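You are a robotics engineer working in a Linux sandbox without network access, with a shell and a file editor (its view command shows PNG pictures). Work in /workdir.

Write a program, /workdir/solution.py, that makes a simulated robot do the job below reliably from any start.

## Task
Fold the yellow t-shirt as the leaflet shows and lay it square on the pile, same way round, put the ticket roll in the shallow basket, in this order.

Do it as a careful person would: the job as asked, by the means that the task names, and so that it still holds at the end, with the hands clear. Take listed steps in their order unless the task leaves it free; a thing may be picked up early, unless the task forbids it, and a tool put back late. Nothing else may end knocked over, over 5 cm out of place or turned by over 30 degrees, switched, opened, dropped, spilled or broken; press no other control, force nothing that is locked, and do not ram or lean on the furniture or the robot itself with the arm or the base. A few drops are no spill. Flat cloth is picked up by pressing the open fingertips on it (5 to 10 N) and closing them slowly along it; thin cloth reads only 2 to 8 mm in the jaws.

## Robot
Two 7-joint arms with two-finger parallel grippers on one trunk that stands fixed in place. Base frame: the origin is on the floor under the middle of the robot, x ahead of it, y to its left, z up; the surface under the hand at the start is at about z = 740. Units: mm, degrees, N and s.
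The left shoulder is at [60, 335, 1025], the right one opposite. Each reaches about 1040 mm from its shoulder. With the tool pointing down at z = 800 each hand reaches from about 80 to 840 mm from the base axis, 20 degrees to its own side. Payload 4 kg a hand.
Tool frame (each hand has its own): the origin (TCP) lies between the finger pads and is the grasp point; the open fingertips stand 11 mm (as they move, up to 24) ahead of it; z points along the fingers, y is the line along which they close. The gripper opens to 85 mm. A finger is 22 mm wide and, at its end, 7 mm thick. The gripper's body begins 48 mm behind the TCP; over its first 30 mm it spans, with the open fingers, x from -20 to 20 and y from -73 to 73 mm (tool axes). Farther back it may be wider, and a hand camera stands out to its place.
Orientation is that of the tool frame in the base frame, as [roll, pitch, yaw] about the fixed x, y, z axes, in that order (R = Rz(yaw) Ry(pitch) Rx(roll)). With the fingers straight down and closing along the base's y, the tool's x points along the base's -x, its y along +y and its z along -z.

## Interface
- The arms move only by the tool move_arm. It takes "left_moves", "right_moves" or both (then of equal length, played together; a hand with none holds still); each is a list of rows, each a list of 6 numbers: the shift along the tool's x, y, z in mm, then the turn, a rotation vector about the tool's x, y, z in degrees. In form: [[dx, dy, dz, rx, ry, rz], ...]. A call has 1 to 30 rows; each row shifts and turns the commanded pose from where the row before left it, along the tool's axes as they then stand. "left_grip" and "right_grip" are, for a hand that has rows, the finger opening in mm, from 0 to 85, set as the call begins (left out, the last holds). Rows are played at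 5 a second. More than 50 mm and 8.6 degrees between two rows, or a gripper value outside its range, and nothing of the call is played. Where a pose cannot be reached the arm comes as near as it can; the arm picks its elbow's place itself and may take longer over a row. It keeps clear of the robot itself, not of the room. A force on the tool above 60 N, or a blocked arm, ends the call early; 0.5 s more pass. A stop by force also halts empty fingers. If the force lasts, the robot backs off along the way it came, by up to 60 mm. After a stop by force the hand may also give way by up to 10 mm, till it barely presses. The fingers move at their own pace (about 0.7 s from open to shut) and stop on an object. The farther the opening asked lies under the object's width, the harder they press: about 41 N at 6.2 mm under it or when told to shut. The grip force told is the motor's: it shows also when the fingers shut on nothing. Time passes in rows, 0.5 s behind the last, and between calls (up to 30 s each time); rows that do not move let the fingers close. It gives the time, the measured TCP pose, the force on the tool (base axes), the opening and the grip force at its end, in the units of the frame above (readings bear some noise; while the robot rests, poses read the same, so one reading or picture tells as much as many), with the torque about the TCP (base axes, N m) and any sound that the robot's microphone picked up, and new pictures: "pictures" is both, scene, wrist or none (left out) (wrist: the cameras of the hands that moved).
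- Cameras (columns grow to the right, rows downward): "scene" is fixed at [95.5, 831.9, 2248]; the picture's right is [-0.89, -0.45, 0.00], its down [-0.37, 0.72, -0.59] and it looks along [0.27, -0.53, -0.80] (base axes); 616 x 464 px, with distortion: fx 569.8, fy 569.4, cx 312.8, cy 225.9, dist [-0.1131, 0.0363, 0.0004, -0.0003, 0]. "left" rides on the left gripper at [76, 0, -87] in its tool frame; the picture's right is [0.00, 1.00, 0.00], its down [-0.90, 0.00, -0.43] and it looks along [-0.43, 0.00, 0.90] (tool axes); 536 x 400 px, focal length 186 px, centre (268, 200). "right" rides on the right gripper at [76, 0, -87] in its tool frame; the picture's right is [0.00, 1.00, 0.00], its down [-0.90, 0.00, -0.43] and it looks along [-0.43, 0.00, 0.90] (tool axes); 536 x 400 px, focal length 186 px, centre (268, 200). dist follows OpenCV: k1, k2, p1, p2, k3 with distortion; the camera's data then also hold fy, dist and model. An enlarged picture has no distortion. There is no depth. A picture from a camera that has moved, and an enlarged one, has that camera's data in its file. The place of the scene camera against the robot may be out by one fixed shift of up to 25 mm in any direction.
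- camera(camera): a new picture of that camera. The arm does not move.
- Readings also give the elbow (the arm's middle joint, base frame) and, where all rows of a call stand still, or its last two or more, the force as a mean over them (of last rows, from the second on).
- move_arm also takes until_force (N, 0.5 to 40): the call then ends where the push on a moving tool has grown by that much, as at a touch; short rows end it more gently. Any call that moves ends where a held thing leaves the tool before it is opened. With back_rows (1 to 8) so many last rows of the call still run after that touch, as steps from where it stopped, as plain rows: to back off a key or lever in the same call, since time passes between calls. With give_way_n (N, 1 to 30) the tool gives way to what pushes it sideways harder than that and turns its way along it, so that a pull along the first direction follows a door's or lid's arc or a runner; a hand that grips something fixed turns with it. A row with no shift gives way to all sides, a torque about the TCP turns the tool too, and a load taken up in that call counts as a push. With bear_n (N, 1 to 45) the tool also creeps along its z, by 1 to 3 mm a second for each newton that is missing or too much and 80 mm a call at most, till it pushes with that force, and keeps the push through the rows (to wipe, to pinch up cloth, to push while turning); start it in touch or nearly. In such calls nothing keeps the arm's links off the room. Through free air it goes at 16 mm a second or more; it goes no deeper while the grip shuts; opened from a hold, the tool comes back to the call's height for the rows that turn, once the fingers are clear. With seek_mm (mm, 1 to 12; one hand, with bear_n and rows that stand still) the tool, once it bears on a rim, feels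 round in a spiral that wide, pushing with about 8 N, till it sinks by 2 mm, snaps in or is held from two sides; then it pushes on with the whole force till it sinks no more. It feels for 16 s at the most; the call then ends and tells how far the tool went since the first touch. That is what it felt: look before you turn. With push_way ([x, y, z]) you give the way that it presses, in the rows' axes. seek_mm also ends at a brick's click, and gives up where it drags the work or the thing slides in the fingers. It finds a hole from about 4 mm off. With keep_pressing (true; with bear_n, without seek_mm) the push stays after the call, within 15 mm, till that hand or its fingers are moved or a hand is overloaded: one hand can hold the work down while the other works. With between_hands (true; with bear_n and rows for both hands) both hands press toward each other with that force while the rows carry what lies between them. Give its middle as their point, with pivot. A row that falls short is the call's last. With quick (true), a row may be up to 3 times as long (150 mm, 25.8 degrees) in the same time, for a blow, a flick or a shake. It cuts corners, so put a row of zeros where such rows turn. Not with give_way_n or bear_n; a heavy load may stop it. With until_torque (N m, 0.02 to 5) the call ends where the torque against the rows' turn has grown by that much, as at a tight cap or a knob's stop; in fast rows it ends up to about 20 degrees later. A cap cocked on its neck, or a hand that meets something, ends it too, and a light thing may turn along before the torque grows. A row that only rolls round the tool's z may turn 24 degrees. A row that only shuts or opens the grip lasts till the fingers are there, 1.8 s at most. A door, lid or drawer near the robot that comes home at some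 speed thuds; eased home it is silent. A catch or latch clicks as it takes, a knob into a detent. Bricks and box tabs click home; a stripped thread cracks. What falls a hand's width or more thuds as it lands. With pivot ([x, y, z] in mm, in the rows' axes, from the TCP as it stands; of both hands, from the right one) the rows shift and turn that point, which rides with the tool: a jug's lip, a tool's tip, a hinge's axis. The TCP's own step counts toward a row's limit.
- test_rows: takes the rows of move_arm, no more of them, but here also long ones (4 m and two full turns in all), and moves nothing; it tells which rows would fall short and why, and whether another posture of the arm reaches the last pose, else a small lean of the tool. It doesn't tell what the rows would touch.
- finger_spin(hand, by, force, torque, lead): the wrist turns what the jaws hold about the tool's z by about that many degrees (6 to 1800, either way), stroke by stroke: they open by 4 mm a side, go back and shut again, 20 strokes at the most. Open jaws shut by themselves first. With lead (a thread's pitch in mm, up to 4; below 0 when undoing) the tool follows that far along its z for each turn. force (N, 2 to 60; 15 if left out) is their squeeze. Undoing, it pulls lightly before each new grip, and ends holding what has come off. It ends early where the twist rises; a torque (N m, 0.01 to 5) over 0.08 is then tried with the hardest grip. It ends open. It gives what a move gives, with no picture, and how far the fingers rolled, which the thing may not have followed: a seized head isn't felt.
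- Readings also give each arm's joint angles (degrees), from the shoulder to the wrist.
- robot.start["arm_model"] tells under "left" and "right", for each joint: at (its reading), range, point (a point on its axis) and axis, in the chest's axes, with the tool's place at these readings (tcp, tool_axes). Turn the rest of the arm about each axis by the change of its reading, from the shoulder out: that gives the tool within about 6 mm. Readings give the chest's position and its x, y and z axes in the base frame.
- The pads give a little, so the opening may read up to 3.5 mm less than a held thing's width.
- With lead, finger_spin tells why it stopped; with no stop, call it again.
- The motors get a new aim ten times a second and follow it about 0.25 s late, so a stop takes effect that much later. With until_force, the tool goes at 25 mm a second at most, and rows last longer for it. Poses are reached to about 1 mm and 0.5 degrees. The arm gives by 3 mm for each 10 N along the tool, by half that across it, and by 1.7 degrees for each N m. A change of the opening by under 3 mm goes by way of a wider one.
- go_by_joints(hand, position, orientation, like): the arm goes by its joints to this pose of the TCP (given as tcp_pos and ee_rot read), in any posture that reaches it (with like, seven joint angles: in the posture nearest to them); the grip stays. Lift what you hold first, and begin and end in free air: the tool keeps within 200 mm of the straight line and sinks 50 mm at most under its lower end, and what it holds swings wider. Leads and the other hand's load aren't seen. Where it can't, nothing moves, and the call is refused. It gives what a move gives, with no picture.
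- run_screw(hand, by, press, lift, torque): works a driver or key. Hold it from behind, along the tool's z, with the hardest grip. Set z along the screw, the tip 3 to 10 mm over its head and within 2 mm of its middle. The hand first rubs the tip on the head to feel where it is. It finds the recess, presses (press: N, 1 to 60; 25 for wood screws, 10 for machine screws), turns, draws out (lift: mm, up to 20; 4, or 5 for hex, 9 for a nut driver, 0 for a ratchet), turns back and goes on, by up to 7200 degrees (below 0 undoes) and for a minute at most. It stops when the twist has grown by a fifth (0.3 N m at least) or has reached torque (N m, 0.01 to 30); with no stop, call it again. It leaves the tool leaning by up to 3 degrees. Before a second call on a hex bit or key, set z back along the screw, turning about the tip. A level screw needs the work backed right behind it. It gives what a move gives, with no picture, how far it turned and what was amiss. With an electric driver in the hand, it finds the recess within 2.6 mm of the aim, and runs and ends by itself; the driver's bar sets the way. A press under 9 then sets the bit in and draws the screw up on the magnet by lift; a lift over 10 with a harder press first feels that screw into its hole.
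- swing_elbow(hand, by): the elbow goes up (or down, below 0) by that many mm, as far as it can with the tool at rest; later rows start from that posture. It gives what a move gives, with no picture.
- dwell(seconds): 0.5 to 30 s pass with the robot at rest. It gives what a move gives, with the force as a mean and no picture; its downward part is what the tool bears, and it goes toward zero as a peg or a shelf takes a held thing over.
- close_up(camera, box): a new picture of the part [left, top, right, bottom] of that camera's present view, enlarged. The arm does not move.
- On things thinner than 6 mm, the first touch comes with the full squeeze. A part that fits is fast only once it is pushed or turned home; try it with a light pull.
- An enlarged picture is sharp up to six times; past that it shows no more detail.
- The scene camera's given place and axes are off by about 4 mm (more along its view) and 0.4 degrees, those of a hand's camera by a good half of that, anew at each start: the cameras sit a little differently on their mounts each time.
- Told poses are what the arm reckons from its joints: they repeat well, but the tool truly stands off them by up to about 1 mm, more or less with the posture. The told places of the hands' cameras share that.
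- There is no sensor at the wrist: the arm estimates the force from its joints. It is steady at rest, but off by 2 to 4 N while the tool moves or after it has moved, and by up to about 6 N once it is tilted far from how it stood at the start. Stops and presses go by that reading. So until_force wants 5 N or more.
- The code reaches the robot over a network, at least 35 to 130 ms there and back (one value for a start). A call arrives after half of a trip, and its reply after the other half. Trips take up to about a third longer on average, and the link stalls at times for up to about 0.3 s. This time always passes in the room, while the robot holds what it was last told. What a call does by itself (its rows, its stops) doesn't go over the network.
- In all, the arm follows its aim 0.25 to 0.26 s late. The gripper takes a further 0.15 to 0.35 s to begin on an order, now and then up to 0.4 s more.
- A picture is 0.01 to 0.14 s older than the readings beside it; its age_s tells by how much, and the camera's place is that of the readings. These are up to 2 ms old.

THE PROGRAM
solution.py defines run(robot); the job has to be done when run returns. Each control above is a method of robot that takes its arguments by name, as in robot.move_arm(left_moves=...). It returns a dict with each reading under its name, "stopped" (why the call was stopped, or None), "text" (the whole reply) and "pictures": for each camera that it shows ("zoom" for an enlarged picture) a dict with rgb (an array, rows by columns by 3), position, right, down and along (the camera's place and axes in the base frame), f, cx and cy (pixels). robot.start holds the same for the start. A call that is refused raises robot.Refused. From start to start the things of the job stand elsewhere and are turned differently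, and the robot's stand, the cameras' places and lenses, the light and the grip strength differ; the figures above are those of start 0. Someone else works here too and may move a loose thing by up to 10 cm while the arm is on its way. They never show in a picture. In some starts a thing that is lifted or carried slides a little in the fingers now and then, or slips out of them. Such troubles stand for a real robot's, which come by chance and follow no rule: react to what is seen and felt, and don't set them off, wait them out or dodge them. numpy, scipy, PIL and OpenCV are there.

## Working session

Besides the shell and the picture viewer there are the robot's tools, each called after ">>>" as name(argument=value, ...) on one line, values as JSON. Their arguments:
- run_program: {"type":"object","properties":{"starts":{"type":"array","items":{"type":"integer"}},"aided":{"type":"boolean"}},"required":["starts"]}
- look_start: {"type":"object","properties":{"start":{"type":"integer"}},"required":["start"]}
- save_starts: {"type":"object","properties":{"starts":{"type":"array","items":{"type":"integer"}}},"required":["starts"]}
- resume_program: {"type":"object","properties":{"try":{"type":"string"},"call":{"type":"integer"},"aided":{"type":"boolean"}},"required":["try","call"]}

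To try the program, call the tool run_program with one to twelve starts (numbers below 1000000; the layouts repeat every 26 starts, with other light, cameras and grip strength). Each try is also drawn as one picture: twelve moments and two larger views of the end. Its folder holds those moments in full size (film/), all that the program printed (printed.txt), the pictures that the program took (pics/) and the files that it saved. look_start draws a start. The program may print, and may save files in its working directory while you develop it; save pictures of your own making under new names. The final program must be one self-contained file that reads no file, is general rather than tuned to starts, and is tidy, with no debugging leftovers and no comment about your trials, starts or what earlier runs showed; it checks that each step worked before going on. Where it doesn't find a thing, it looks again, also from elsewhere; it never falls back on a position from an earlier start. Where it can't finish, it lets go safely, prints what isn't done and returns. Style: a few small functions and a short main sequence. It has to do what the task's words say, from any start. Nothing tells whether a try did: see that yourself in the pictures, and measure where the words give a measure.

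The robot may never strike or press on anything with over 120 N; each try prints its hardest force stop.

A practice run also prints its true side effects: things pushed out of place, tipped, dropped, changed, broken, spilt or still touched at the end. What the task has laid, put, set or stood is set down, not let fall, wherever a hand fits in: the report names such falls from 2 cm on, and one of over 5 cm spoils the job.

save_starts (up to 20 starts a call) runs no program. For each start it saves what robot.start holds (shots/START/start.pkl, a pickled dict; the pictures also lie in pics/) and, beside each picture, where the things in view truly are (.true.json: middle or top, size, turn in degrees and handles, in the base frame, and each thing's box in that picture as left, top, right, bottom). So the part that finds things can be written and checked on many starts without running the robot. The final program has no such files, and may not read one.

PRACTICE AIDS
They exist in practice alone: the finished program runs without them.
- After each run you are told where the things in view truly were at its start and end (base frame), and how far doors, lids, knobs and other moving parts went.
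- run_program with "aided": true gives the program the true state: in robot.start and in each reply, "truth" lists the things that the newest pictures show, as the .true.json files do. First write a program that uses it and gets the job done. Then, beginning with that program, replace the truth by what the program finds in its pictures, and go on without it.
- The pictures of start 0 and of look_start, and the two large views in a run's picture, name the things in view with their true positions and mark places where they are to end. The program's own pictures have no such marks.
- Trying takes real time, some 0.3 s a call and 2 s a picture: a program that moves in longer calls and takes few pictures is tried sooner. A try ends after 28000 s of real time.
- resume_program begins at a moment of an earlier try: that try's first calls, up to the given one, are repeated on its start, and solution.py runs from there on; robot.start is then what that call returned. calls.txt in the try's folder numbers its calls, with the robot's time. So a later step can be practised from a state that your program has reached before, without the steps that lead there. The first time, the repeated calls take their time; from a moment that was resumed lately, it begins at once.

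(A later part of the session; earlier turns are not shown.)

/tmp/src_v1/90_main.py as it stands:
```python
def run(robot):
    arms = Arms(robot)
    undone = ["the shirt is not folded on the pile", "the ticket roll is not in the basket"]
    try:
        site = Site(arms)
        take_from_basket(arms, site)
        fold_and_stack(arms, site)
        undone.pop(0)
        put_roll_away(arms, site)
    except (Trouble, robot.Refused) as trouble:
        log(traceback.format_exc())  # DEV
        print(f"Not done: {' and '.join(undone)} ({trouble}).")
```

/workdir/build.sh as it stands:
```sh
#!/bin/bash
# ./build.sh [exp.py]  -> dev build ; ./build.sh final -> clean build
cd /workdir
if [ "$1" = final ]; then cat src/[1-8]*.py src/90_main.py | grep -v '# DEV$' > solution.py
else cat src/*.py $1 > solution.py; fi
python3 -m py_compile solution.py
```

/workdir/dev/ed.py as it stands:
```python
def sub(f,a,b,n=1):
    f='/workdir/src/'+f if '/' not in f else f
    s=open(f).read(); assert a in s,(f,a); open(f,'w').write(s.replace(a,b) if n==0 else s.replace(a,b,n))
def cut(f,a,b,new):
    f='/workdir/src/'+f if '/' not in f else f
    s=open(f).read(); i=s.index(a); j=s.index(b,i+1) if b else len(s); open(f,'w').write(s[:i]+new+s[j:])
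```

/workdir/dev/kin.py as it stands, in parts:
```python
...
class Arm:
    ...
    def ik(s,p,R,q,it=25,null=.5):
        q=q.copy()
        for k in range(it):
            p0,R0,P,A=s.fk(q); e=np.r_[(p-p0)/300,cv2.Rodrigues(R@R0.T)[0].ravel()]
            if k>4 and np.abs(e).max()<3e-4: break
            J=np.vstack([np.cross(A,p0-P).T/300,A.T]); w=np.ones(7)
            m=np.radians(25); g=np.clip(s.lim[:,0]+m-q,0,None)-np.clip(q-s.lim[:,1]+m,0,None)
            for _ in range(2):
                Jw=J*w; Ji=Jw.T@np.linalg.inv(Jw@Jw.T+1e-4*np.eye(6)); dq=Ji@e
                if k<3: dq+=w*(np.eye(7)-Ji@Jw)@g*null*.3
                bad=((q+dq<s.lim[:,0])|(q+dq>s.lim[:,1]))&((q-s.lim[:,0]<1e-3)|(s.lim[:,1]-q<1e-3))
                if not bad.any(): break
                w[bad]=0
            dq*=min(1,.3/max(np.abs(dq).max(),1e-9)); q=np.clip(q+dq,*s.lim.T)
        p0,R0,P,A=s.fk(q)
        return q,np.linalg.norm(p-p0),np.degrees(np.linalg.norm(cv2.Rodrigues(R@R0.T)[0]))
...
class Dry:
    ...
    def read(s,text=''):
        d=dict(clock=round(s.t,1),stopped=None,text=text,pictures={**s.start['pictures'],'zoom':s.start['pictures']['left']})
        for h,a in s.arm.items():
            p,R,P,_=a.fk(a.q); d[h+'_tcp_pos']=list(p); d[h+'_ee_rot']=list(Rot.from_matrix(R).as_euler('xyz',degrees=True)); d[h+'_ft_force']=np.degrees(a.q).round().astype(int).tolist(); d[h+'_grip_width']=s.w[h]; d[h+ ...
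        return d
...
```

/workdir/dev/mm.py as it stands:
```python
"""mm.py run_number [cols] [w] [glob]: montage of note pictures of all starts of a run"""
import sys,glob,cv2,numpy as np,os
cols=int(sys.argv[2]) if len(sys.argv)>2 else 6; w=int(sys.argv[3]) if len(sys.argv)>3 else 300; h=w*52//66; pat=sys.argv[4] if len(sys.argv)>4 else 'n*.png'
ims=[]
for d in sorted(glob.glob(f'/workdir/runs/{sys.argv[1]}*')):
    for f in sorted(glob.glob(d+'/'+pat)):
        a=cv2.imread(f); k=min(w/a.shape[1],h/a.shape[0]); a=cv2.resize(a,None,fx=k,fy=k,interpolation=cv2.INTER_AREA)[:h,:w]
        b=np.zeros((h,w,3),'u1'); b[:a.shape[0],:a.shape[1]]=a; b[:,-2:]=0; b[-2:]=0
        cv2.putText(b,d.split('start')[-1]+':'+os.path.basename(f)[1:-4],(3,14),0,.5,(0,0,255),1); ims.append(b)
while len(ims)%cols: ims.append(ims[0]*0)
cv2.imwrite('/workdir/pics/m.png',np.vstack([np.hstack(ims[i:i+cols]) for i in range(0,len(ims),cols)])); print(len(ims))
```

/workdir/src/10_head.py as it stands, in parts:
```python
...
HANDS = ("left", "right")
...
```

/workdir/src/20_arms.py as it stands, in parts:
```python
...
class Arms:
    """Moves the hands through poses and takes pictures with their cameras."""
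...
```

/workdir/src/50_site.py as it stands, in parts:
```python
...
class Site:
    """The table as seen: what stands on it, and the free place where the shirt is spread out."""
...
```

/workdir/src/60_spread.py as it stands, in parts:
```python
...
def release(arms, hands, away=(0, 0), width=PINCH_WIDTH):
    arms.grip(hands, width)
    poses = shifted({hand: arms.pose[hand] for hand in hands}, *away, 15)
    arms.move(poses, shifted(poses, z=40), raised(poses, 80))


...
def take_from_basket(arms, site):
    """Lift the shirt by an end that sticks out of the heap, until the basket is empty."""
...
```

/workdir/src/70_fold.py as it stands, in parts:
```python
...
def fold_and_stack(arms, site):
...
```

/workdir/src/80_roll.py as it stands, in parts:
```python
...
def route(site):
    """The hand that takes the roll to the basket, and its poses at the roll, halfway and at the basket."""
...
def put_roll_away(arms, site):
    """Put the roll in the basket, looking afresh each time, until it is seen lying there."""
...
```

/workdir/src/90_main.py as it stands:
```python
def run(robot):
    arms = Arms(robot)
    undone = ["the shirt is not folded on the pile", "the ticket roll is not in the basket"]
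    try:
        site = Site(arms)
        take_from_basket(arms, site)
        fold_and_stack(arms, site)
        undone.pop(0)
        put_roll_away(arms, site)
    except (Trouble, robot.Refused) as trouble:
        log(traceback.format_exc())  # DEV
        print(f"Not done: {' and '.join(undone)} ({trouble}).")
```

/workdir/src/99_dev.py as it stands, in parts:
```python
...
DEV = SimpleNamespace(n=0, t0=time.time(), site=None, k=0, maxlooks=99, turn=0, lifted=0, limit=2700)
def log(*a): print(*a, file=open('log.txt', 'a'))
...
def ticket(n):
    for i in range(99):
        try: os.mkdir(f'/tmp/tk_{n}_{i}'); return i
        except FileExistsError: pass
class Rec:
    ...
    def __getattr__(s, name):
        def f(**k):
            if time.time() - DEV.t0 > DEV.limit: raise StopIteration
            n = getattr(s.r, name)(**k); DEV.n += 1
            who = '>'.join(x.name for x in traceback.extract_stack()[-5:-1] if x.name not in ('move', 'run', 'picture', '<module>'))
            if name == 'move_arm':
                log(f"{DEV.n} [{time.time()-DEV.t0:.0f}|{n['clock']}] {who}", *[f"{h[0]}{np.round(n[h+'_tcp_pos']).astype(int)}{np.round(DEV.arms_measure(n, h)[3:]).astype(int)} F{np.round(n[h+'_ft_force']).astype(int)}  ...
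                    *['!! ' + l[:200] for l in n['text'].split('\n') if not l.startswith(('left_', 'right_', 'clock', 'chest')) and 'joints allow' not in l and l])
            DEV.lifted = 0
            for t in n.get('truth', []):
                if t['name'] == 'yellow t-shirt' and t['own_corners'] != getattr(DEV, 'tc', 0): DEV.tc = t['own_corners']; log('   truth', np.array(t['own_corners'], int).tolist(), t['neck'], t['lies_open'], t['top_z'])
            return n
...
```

```bash
cd /workdir && python3 - <<'EOF'
import sys; sys.path.insert(0,'dev')
from ed import *
sub('/workdir/dev/kin.py',"            for _ in range(2):","            g[2]-=.3*q[2]\n            for _ in range(2):")
sub('99_dev.py',"            DEV.lifted = 0\n","            DEV.lifted = 0\n            print(DEV.n, *[np.round(n[h + k]).astype(int).tolist() for h in HANDS for k in ('_joint angles', '_elbow') if h + k in n], file=open('joints.txt', 'a'))\n")
EOF
./build.sh; python3 dev/mock.py 0 | cut -c1-300
cat > dev/t7.py <<'EOF'
import sys,pickle; sys.path[:0]=['/workdir']
import numpy as np, solution as S
from types import SimpleNamespace as N
T=pickle.load(open('/workdir/dev/truth.pkl','rb'))
for i,t in T.items():
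    g={x['name']:x for x in t}
    if 'ticket roll' not in g: print(i,'no roll'); continue
    b=g['shallow basket']; r=g['ticket roll']['centre']; p=g['folded yellow t-shirt']['centre']
    site=N(roll=N(frame=np.r_[r[:2],0]),basket=N(frame=np.r_[b['centre'][:2],b['yaw']]),centre=(np.array(b['centre'][:2])+p[:2])/2)
    try: h,ps=S.route(site); print(i,r[:2],b['centre'][:2],h,round(np.hypot(*ps[0][h][4:])),[round(q[h][3]) for q in ps],[(x['name'][:12],round(np.linalg.norm(np.subtract(x['centre'][:2],r[:2])))) for x in t if x['name']!='ticket roll' and np.linalg.norm(np.subtract(x['centre'][:2],r[:2]))<230])
    except S.Trouble as e: print(i,e)
EOF
python3 dev/t7.py
```

```text
0 calls 121 time 193 gap -19 @ 102 [] spread [ 208.  -164.9   -8. ] cpu 13
0 [785.0, -459.0] [460.0, 148.0] right 24 [-10, 34, 50] []
1 [735.0, -332.0] [486.0, 384.0] right 24 [0, 36, 59] []Traceback (most recent call last):
  File "/workdir/dev/t7.py", line 8, in <module>
    b=g['shallow basket']; r=g['ticket roll']['centre']; p=g['folded yellow t-shirt']['centre']
                                                           ~^^^^^^^^^^^^^^^^^^^^^^^^^
KeyError: 'folded yellow t-shirt'
```

```bash
cd /workdir && sed -i "s/p=g\['folded yellow t-shirt'\]\['centre'\]/p=g.get('folded yellow t-shirt',{'centre':[b['centre'][0],b['centre'][1]-700]})['centre']/" dev/t7.py && python3 dev/t7.py
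```

```text
0 [785.0, -459.0] [460.0, 148.0] right 24 [-10, 34, 50] []
1 [735.0, -332.0] [486.0, 384.0] right 24 [0, 36, 59] []
2 [636.0, -509.0] [452.0, 228.0] right 24 [-17, 31, 55] []
3 [749.0, -233.0] [510.0, 346.0] right 24 [8, 27, 57] []
4 [775.0, -379.0] [556.0, 362.0] right 30 [-4, 30, 55] []
5 [743.0, -547.0] [523.0, 93.0] right 24 [-17, 9, 43] []
6 [780.0, -265.0] [629.0, 359.0] right 39 [21, 51, 51] [('folded yello', 210), ('folded yello', 198)]
7 [773.0, -465.0] [495.0, 340.0] right 24 [-10, 24, 57] []
8 [705.0, -381.0] [540.0, 227.0] right 24 [-4, 27, 49] [('folded yello', 224), ('folded yello', 220)]
9 [563.0, -680.0] [459.0, 107.0] right 24 [-34, 12, 48] [('folded yello', 207), ('folded yello', 200)]
10 [761.0, -383.0] [466.0, 331.0] right 24 [-4, 46, 59] []Traceback (most recent call last):
  File "/workdir/dev/t7.py", line 10, in <module>
    try: h,ps=S.route(site); print(i,r[:2],b['centre'][:2],h,round(np.hypot(*ps[0][h][4:])),[round(q[h][3]) for q in ps],[(x['name'][:12],round(np.linalg.norm(np.subtract(x['centre'][:2],r[:2])))) for x in t if x['name']!='ticket roll' and np.linalg.norm(np.subtract(x['centre'][:2],r[:2]))<230])
                                                                                                                                                                                                                                                                           ~^^^^^^^^^^
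KeyError: 'centre'
```

```bash
cd /workdir && sed -i "s/if x\['name'\]!='ticket roll' and/if 'centre' in x and 'yellow' not in x['name'] and x['name']!='ticket roll' and/" dev/t7.py && python3 dev/t7.py | tail -15
```

```text
11 [757.0, -353.0] [493.0, 369.0] right 24 [-1, 34, 58] []
12 [779.0, -462.0] [627.0, 152.0] right 24 [-10, 2, 41] []
13 [771.0, -386.0] [457.0, 367.0] right 24 [-4, 48, 61] []
14 [677.0, -499.0] [530.0, 267.0] right 24 [-15, 18, 52] []
15 [719.0, -46.0] [399.0, 735.0] left 24 [-30, 19, 65] [('mint chew ca', 151), ('mint chew ca', 151)]
16 [774.0, -386.0] [508.0, 267.0] right 24 [-4, 28, 53] []
17 [617.0, -170.0] [464.0, 391.0] right 24 [17, 35, 61] []
18 [756.0, -443.0] [488.0, 194.0] right 24 [-9, 37, 51] []
19 [748.0, -164.0] [481.0, 459.0] left 27 [-36, -22, 61] []
20 [735.0, -346.0] [510.0, 339.0] right 24 [-1, 33, 56] []
21 [634.0, -263.0] [454.0, 466.0] left 24 [-46, -44, 63] []
22 [662.0, -434.0] [529.0, 324.0] right 24 [-9, 26, 55] []
23 [717.0, -504.0] [533.0, 289.0] right 24 [-14, 18, 53] []
24 [694.0, -410.0] [466.0, 398.0] right 27 [-7, 61, 61] []
25 [746.0, -325.0] [566.0, 310.0] right 24 [1, 17, 52] []
```

```bash
cd /workdir && cat > exp.py <<'EOF'
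def experiment(robot):
    DEV.turn = ticket('b') % 2; log('## turn', DEV.turn)
    arms = Arms(robot); site = Site(arms)
    try:
        take_from_basket(arms, site); fold_and_stack(arms, site)
    except (Trouble, StopIteration):
        log(traceback.format_exc()); print('shirt not done'); DEV.limit += 500
        release(arms, HANDS)
    DEV.limit += 500
    put_roll_away(arms, site)
EOF
./build.sh exp.py
```

```text
(no output)
```

>>> run_program(starts=[1,6,19,8,5,0], aided=true)

```text
start 1: the program ran to its end; ended at 159 s after 76 calls; force stops 0; side effects: none; picture: runs/011_start1/film.png
truly, at the start (base frame, mm): yellow t-shirt middle [495.0, 383.0, 782.0], its own corners (two of the hem, then the upper outer ends) [[476.0, 349.0, 746.0], [488.0, 407.0, 745.0], [472.0, 467.0, 745.0], [542.0, 331.0, 745.0]], the middle of its top edge [486.0, 427.0, 796.0], 18% lying open; ticket roll middle [735.0, -332.0, 755.0], turned -91.0 degrees; shallow basket middle [486.0, 384.0, 770.0], turned -90.0 degrees; raffle lollipop carton middle [780.0, 425.0, 890.0], turned -92.0 degrees; raffle lollipop carton middle [780.0, 425.0, 790.0], turned -88.0 degrees; folded yellow t-shirt middle [489.0, -315.0, 771.0], turned -82.0 degrees; folded yellow t-shirt middle [501.0, -305.0, 750.0], turned -85.0 degrees
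truly, at the end (base frame, mm): yellow t-shirt middle [439.0, -9.0, 750.0], its own corners (two of the hem, then the upper outer ends) [[605.0, -149.0, 745.0], [627.0, 125.0, 744.0], [401.0, 168.0, 750.0], [410.0, -124.0, 758.0]], the middle of its top edge [437.0, -3.0, 746.0], 60% lying open; ticket roll middle [735.0, -332.0, 755.0], turned -91.0 degrees; shirt basket top [486.0, 384.0, 744.0], turned -90.0 degrees; folded yellow t-shirt middle [489.0, -315.0, 771.0], turned -82.0 degrees; folded yellow t-shirt middle [501.0, -305.0, 750.0], turned -85.0 degrees; shallow basket middle [486.0, 384.0, 770.0], turned -90.0 degrees
 599, in release
    arms.grip(hands, width)
    ~~~~~~~~~^^^^^^^^^^^^^^
  File "solution.py", line 216, in grip
    return self.move(*creep, opening=width)
           ~~~~~~~~~^^^^^^^^^^^^^^^^^^^^^^^
  File "solution.py", line 186, in move
    count = max(int(max(np.linalg.norm(c[:3]) / step, np.linalg.norm(c[3:]) / 7.4)) + 1 for c in change.values())
ValueError: max() iterable argument is empty

start 6: the program ran to its end; ended at 368 s after 171 calls; force stops 0; side effects: none; picture: runs/011_start6/film.png
truly, at the start (base frame, mm): yellow t-shirt middle [637.0, 354.0, 782.0], its own corners (two of the hem, then the upper outer ends) [[605.0, 332.0, 746.0], [641.0, 378.0, 745.0], [654.0, 440.0, 745.0], [656.0, 286.0, 745.0]], the middle of its top edge [649.0, 398.0, 796.0], 18% lying open; ticket roll middle [780.0, -265.0, 755.0], turned 142.0 degrees; shallow basket middle [629.0, 359.0, 770.0], turned -117.0 degrees; folded yellow t-shirt middle [582.0, -335.0, 771.0], turned -87.0 degrees; folded yellow t-shirt middle [593.0, -330.0, 750.0], turned -89.0 degrees
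truly, at the end (base frame, mm): yellow t-shirt middle [634.0, -13.0, 747.0], its own corners (two of the hem, then the upper outer ends) [[792.0, 147.0, 742.0], [820.0, -60.0, 742.0], [624.0, -151.0, 741.0], [454.0, 119.0, 753.0]], the middle of its top edge [467.0, -92.0, 744.0], 77% lying open; ticket roll middle [634.0, 358.0, 759.0], turned 165.0 degrees; shirt basket top [629.0, 359.0, 744.0], turned -117.0 degrees; shallow basket middle [629.0, 359.0, 770.0], turned -117.0 degrees; raffle lollipop carton middle [880.0, 425.0, 890.0], turned -92.0 degrees; raffle lollipop carton middle [880.0, 425.0, 790.0], turned -88.0 degrees
shirt not done

start 19: the program ran to its end; ended at 265 s after 125 calls; force stops 0; side effects: none; picture: runs/011_start19/film.png
truly, at the start (base frame, mm): yellow t-shirt middle [490.0, 457.0, 782.0], its own corners (two of the hem, then the upper outer ends) [[466.0, 426.0, 746.0], [486.0, 482.0, 745.0], [480.0, 544.0, 745.0], [528.0, 398.0, 745.0]], the middle of its top edge [488.0, 502.0, 796.0], 18% lying open; ticket roll middle [748.0, -164.0, 755.0], turned -102.0 degrees; shallow basket middle [481.0, 459.0, 770.0], turned -99.0 degrees; raffle lollipop carton middle [780.0, 525.0, 890.0], turned -92.0 degrees; raffle lollipop carton middle [780.0, 525.0, 790.0], turned -88.0 degrees; folded yellow t-shirt middle [464.0, -292.0, 771.0], turned -113.0 degrees; folded yellow t-shirt middle [473.0, -287.0, 750.0], turned -116.0 degrees
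truly, at the end (base frame, mm): yellow t-shirt middle [441.0, 26.0, 751.0], its own corners (two of the hem, then the upper outer ends) [[645.0, -85.0, 742.0], [599.0, 193.0, 745.0], [361.0, 199.0, 745.0], [438.0, -75.0, 757.0]], the middle of its top edge [438.0, 21.0, 746.0], 60% lying open; ticket roll middle [748.0, -164.0, 755.0], turned -102.0 degrees; shirt basket top [481.0, 459.0, 744.0], turned -99.0 degrees; folded yellow t-shirt middle [464.0, -292.0, 771.0], turned -113.0 degrees; folded yellow t-shirt middle [473.0, -287.0, 750.0], turned -116.0 degrees; shallow basket middle [481.0, 459.0, 770.0], turned -99.0 degrees
 599, in release
    arms.grip(hands, width)
    ~~~~~~~~~^^^^^^^^^^^^^^
  File "solution.py", line 216, in grip
    return self.move(*creep, opening=width)
           ~~~~~~~~~^^^^^^^^^^^^^^^^^^^^^^^
  File "solution.py", line 186, in move
    count = max(int(max(np.linalg.norm(c[:3]) / step, np.linalg.norm(c[3:]) / 7.4)) + 1 for c in change.values())
ValueError: max() iterable argument is empty

start 8: the program ran to its end; ended at 347 s after 160 calls; force stops 0; side effects: none; picture: runs/011_start8/film.png
truly, at the start (base frame, mm): yellow t-shirt middle [550.0, 226.0, 782.0], its own corners (two of the hem, then the upper outer ends) [[532.0, 192.0, 746.0], [542.0, 250.0, 745.0], [525.0, 311.0, 745.0], [598.0, 175.0, 745.0]], the middle of its top edge [540.0, 271.0, 796.0], 18% lying open; ticket roll middle [705.0, -381.0, 755.0], turned -57.0 degrees; raffle lollipop carton middle [780.0, 325.0, 890.0], turned -92.0 degrees; shallow basket middle [540.0, 227.0, 770.0], turned -89.0 degrees; raffle lollipop carton middle [780.0, 325.0, 790.0], turned -88.0 degrees; raffle lollipop carton middle [900.0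, 325.0, 890.0], turned -92.0 degrees; raffle lollipop carton middle [900.0, 325.0, 790.0], turned -88.0 degrees; folded yellow t-shirt middle [481.0, -388.0, 771.0], turned -55.0 degrees; folded yellow t-shirt middle [485.0, -382.0, 750.0], turned -57.0 degrees
truly, at the end (base frame, mm): yellow t-shirt middle [469.0, -120.0, 751.0], its own corners (two of the hem, then the upper outer ends) [[638.0, 46.0, 742.0], [378.0, 67.0, 757.0], [479.0, -189.0, 747.0], [619.0, -270.0, 754.0]], the middle of its top edge [385.0, -241.0, 741.0], 59% lying open; ticket roll middle [543.0, 221.0, 759.0], turned -4.0 degrees; shirt basket top [540.0, 227.0, 744.0], turned -89.0 degrees; shallow basket middle [540.0, 227.0, 770.0], turned -89.0 degrees; raffle lollipop carton middle [780.0, 325.0, 890.0], turned -92.0 degrees; raffle lollipop carton middle [780.0, 325.0, 790.0], turned -88.0 degrees
shirt not done

start 5: the program ran to its end; ended at 336 s after 159 calls; force stops 0; side effects: none; picture: runs/011_start5/film.png
truly, at the start (base frame, mm): yellow t-shirt middle [531.0, 88.0, 782.0], its own corners (two of the hem, then the upper outer ends) [[498.0, 68.0, 746.0], [537.0, 112.0, 745.0], [554.0, 172.0, 745.0], [545.0, 19.0, 745.0]], the middle of its top edge [546.0, 131.0, 796.0], 18% lying open; ticket roll middle [743.0, -547.0, 755.0], turned 85.0 degrees; shallow basket middle [523.0, 93.0, 770.0], turned -121.0 degrees; raffle lollipop carton middle [830.0, 175.0, 890.0], turned -92.0 degrees; raffle lollipop carton middle [830.0, 175.0, 790.0], turned -88.0 degrees; raffle lollipop carton middle [950.0, 175.0, 890.0], turned -92.0 degrees
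truly, at the end (base frame, mm): yellow t-shirt middle [547.0, -289.0, 750.0], its own corners (two of the hem, then the upper outer ends) [[686.0, -125.0, 742.0], [473.0, -71.0, 745.0], [596.0, -339.0, 755.0], [719.0, -398.0, 746.0]], the middle of its top edge [474.0, -438.0, 742.0], 60% lying open; ticket roll middle [523.0, 88.0, 759.0], turned 147.0 degrees; shirt basket top [523.0, 93.0, 744.0], turned -121.0 degrees; shallow basket middle [523.0, 93.0, 770.0], turned -121.0 degrees; raffle lollipop carton middle [830.0, 175.0, 890.0], turned -92.0 degrees
shirt not done

start 0: the program ran to its end; ended at 229 s after 120 calls; force stops 0; side effects: none; picture: runs/011_start0/film.png
truly, at the start (base frame, mm): yellow t-shirt middle [469.0, 145.0, 782.0], its own corners (two of the hem, then the upper outer ends) [[444.0, 116.0, 746.0], [467.0, 170.0, 745.0], [464.0, 233.0, 745.0], [504.0, 85.0, 745.0]], the middle of its top edge [469.0, 191.0, 796.0], 18% lying open; ticket roll middle [785.0, -459.0, 755.0], turned 9.0 degrees; folded yellow t-shirt middle [451.0, -505.0, 771.0], turned -74.0 degrees; shallow basket middle [460.0, 148.0, 770.0], turned -102.0 degrees; folded yellow t-shirt middle [460.0, -493.0, 750.0], turned -76.0 degrees; raffle lollipop carton middle [780.0, 225.0, 890.0], turned -92.0 degrees; mint chew carton middle [780.0, -747.0, 890.0], turned -93.0 degrees
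truly, at the end (base frame, mm): yellow t-shirt middle [409.0, -198.0, 743.0], its own corners (two of the hem, then the upper outer ends) [[612.0, -69.0, 751.0], [609.0, -303.0, 742.0], [271.0, -377.0, 737.0], [305.0, -169.0, 762.0]], the middle of its top edge [259.0, -157.0, 688.0], 61% lying open; ticket roll middle [461.0, 148.0, 759.0], turned 74.0 degrees; shirt basket top [460.0, 148.0, 744.0], turned -102.0 degrees; shallow basket middle [460.0, 148.0, 770.0], turned -102.0 degrees; raffle lollipop carton middle [780.0, 225.0, 890.0], turned -92.0 degrees; raffle lollipop carton middle [780.0, 225.0, 790.0], turned -88.0 degrees
shirt not done
```

```bash
cd /workdir; python3 dev/mm.py 011 8 240; for s in 0 1 19 5 6 8; do echo "== $s"; grep -E '^(##|!!)' runs/011_start$s/log.txt | grep -v '## site' | sed 's/array//g; s/np.float[0-9]*//g; s/  */ /g; s/\[ /[/g; s/[(){}]//g; s/\.0 / /g' | cut -c1-130; done
```

```text
64
== 0
## turn 1
## n028_spread area 62716 print 0 'hem': 34.518, [593.7, -537.4, 105.1]
## n040_bare area 47476 print 0 'hem': 36.77, [699. , -230.4, 170.9]
## n051_bare area 88088 print 0 'hem': 7.305, [132.1, -150.1, -4.7]
## n063_spread area 112944 print 0 'hem': 7.949, [185.7, -166.7, 0.1]
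## open 740 360.0
## fold_side [185.7 -165.5 -0.2] 1 90 [397.7 134.2] [125.5 210. ]
## n073_side area 77260 print 0 'fit': 5.64, [186.1, -164.3, -0.5], 'crease': [53.3, 62. , 77.6]
!! MISHAP the first side did not fold over
## n076_spread area 77324 print 0 'hem': 14.914, [460.5, -518. , 92.8]
!! MISHAP the hands were stopped on their way to the cloth
## n080_spread area 77844 print 0 'hem': 14.93, [461.5, -517.7, 92.9]
!! MISHAP the hands were stopped on their way to the cloth
## n084_spread area 77748 print 0 'hem': 14.71, [459.3, -519.4, 92.7]
!! MISHAP the hands were stopped on their way to the cloth
## n088_spread area 77780 print 0 'hem': 14.693, [459.3, -518.5, 92.7]
!! MISHAP the hands were stopped on their way to the cloth
## n092_spread area 77784 print 0 'hem': 14.448, [461.7, -517.5, 93. ]
!! MISHAP the hands were stopped on their way to the cloth
## n096_spread area 77628 print 0 'hem': 13.972, [459.8, -518.6, 92.8]
!! MISHAP the hands were stopped on their way to the cloth
## n100_spread area 77416 print 0 'hem': 15.23, [455.8, -519.7, 92.5]
!! MISHAP the hands were stopped on their way to the cloth
## roll [782. -459. -90.] [55. 53.]
== 1
## turn 1
## n030_spread area 60796 print 0 'hem': 58.689, [672.8, -298.1, 125.3]
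## n041_bare area 54580 print 0 'hem': 39.14, [451.2, -286.8, 91.3]
## n052_bare area 98808 print 284 'hem': 23.946, [477.3, -228.5, 81.6]
## n064_bare area 74412 print 0 'hem': 34.867, [401. , -263.4, 78.1]
## n076_bare area 88608 print 0 'hem': 11.248, [186.2, 6.9, -3.3]
== 19
## turn 1
## n030_spread area 45528 print 0 'hem': inf, None
## n041_bare area 53136 print 0 'hem': 29.101, [790. , 82.2, -172.8]
## n052_bare area 87196 print 152 'hem': 8.002, [200.1, 2.2, 5.9]
## n066_spread area 139160 print 0 'hem': 12.08, [253.5, 55.5, 8.6]
## open 1972 5300.0
## fold_side [252.6 62. 7.1] 1 90 [404.5 151. ] [124.9 182. ]
## n076_side area 102060 print 0 'fit': 8.516, [256. , 77.5, 3.5], 'crease': [47.2, 72.4, 88.1]
!! MISHAP the first side did not fold over
## n079_spread area 102124 print 0 'hem': 33.888, [364.4, 284.7, -64.2]
## n090_bare area 56880 print 0 'hem': 57.236, [268.3, -220.7, 59.7]
## n101_bare area 89452 print 0 'hem': 26.113, [583. , -192.2, 106.7]
## n113_bare area 68684 print 0 'hem': 27.65, [442.8, -234.8, 91.8]
## n125_bare area 90416 print 0 'hem': 7.444, [203.7, -10.4, 8.6]
== 5
## turn 0
## n031_spread area 51824 print 0 'hem': 33.577, [836.1, -343.2, 176.9]
## n044_bare area 52492 print 0 'hem': 22.032, [815.3, -344.2, 165.5]
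## n056_bare area 46016 print 0 'hem': 43.389, [163.8, -70.1, -25.7]
## n067_bare area 81868 print 0 'hem': 17.928, [578.5, -545.1, 91.6]
## n080_spread area 101480 print 0 'hem': 9.778, [310.1, -239.8, -0.4]
## open 35332 3188.0
## n091_spread area 97084 print 0 'hem': 15.629, [310.5, -233. , -3.4]
## open 39992 3920.0
## n102_spread area 91092 print 0 'hem': 15.387, [309. , -235.8, 0.1]
## open 47236 4980.0
## n114_spread area 87860 print 0 'hem': 28.409, [312.2, -213.6, -3.5]
## n126_bare area 67444 print 0 'hem': 33.687, [422.6, -527.3, 73.1]
## n137_bare area 88436 print 0 'hem': 26.585, [505.8, -536.4, 82.7]
## roll [743. -549. -90.] [55. 55.]
== 6
## turn 0
## n030_spread area 51876 print 0 'hem': 35.922, [160.1, 54.1, -15.9]
## n041_bare area 58696 print 404 'hem': 35.418, [894.4, -27.3, 173.7]
## n053_bare area 66584 print 1188 'hem': 18.634, [263.7, -7. , -5.7]
## n066_spread area 131220 print 0 'hem': 6.36, [369.8, 7.5, 3.4]
## open 5940 3760.0
## fold_side [369.4 25.9 -0.8] 1 90 [398.3 159. ] [124.4 161.8]
## n077_side area 97320 print 0 'fit': 8.151, [369.8, 27.1, -1.1], 'crease': [55.8, 62.5, 67.4]
!! MISHAP the first side did not fold over
## n080_spread area 97284 print 0 'hem': 27.189, [510.5, 229.9, -71.7]
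## n092_bare area 61776 print 0 'hem': 19.218, [327.7, -226.2, 48.1]
## n103_bare area 98044 print 1648 'hem': 6.465, [909. , 45.3, -172.4]
## n115_spread area 100956 print 0 'hem': 12.949, [602.8, -249.4, 93.4]
## n126_spread area 119612 print 0 'hem': 15.479, [364.1, 22.2, 3.8]
## open 11932 1540.0
## n139_spread area 112944 print 0 'hem': 18.955, [370. , 16.5, 3.4]
## open 20808 3036.0
## n152_spread area 103600 print 0 'hem': 22.327, [372.9, -37.1, 8.7]
## roll [779. -265. -90.] [55. 55.]
== 8
## turn 0
## n028_spread area 66008 print 0 'hem': 42.252, [698.1, -277.9, 143. ]
## n039_bare area 50820 print 0 'hem': 36.707, [167.6, 61.3, -33.7]
!! MISHAP the cloth slipped or the hands were stopped
## n051_spread area 29800 print 0 'hem': 60.995, [565.5, 118.6, -89.7]
## n062_bare area 102176 print 0 'hem': 31.776, [566.6, 155.3, -98.4]
## n073_bare area 75404 print 868 'hem': 27.135, [445.1, 221.7, -84.6]
## n085_bare area 91696 print 0 'hem': 7.614, [200.2, -99. , 5.7]
## n099_spread area 128652 print 0 'hem': 7.051, [263. , -89. , -0.7]
## open 3768 28.0
## fold_side [263. -93.1 0.2] 1 90 [397.6 128.3] [123.7 182.6]
## n108_side area 89272 print 0 'fit': 5.467, [260.7, -100.7, 2. ], 'crease': [60.1, 64.8, 82.7]
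## fold_side [260.7 -100.7 2. ] -1 101.5795406083632 [394.3 139.3] [123.2 173.8]
## n118_box area 61620 print 0 'box': [488., -98., 0.], [397., 213.], 'fill': 0.7287047220349807
!! MISHAP a fold did not come out square
## n121_spread area 61596 print 0 'hem': inf, None
## n133_bare area 55028 print 0 'hem': 42.883, [140.2, -23.5, -11.9]
## roll [707. -385. -90.] [55. 55.]
```

View /workdir/pics/m.png

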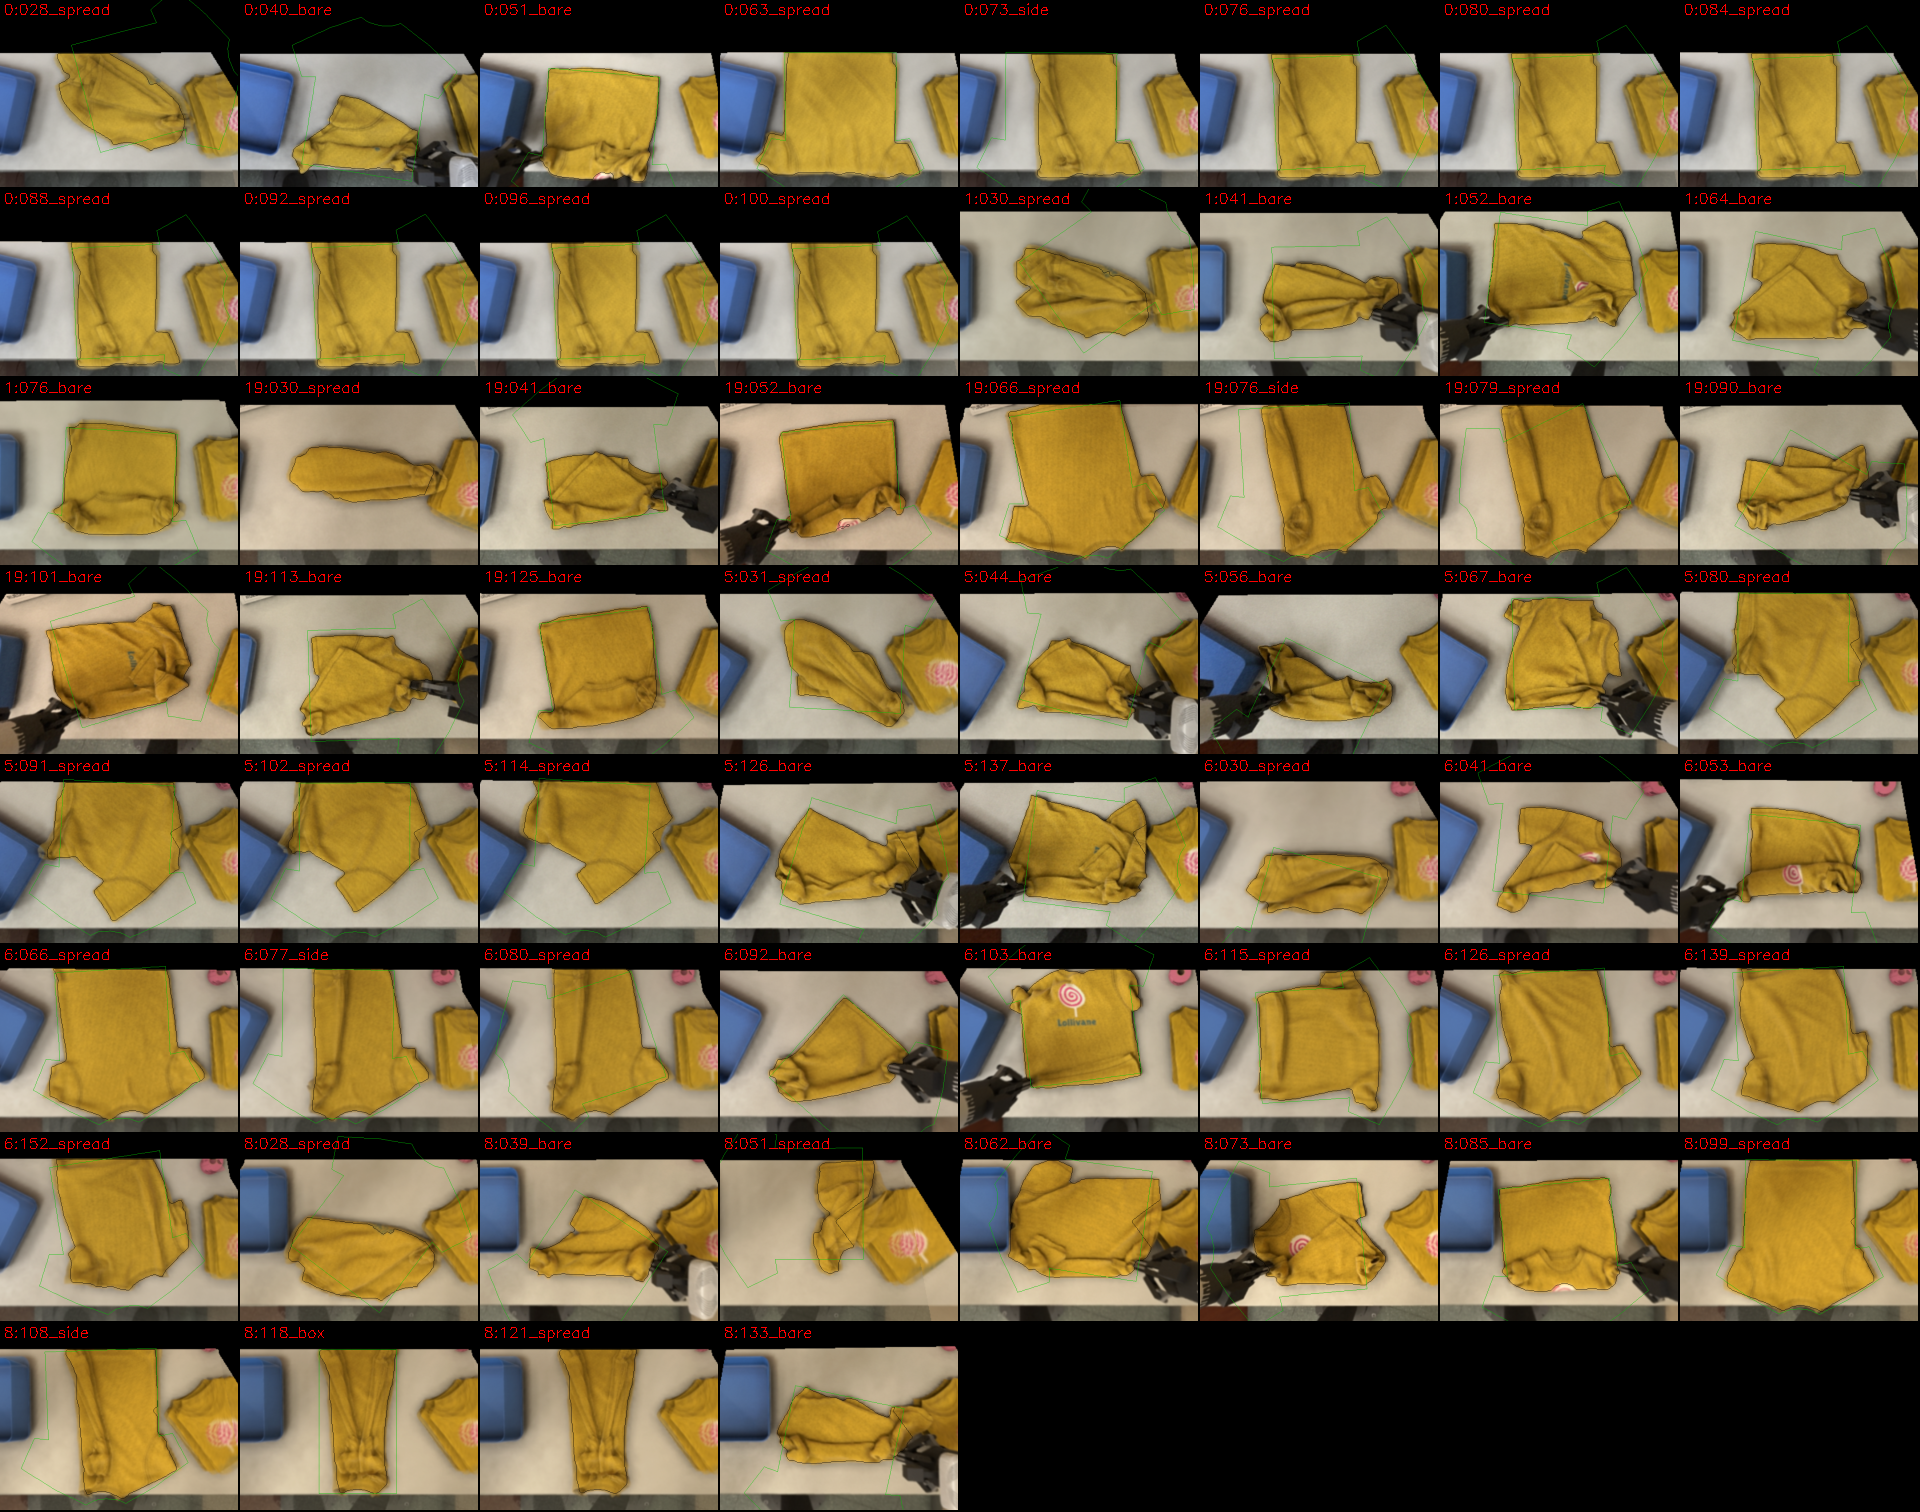

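```bash
cd /workdir && cat > dev/raw.py <<'EOF'
"""raw.py cols run_start:n[:view] ... -> pics/m.png raw zoom pictures"""
import sys,glob,pickle,cv2,numpy as np
sys.path.insert(0,'/workdir')
cols=int(sys.argv[1]); ims=[]
for a in sys.argv[2:]:
    r,n,*v=a.split(':'); r=r.replace('_','_start'); d=pickle.load(open(glob.glob(f'/workdir/runs/{r}/n{int(n):03d}_*.pkl')[0],'rb'))
    im=d['pictures'][int(v[0]) if v else 0]['rgb'][:,:,::-1]; k=min(536/im.shape[1],400/im.shape[0]); im=cv2.resize(im,None,fx=k,fy=k); b=np.zeros((340,536,3),'u1'); im=im[:340,:536]; b[:im.shape[0],:im.shape[1]]=im
    cv2.putText(b,a,(3,14),0,.5,(0,0,255),1); ims.append(b)
while len(ims)%cols: ims.append(ims[0]*0)
cv2.imwrite('/workdir/pics/m.png',np.vstack([np.hstack(ims[i:i+cols]) for i in range(0,len(ims),cols)]))
EOF
python3 dev/raw.py 3 011_19:66 011_19:76 011_0:63 011_0:73 011_6:66 011_6:77 011_8:99 011_8:108 011_8:118; ./lg 011_start8 85 118 150
```

```text
(no output)
```

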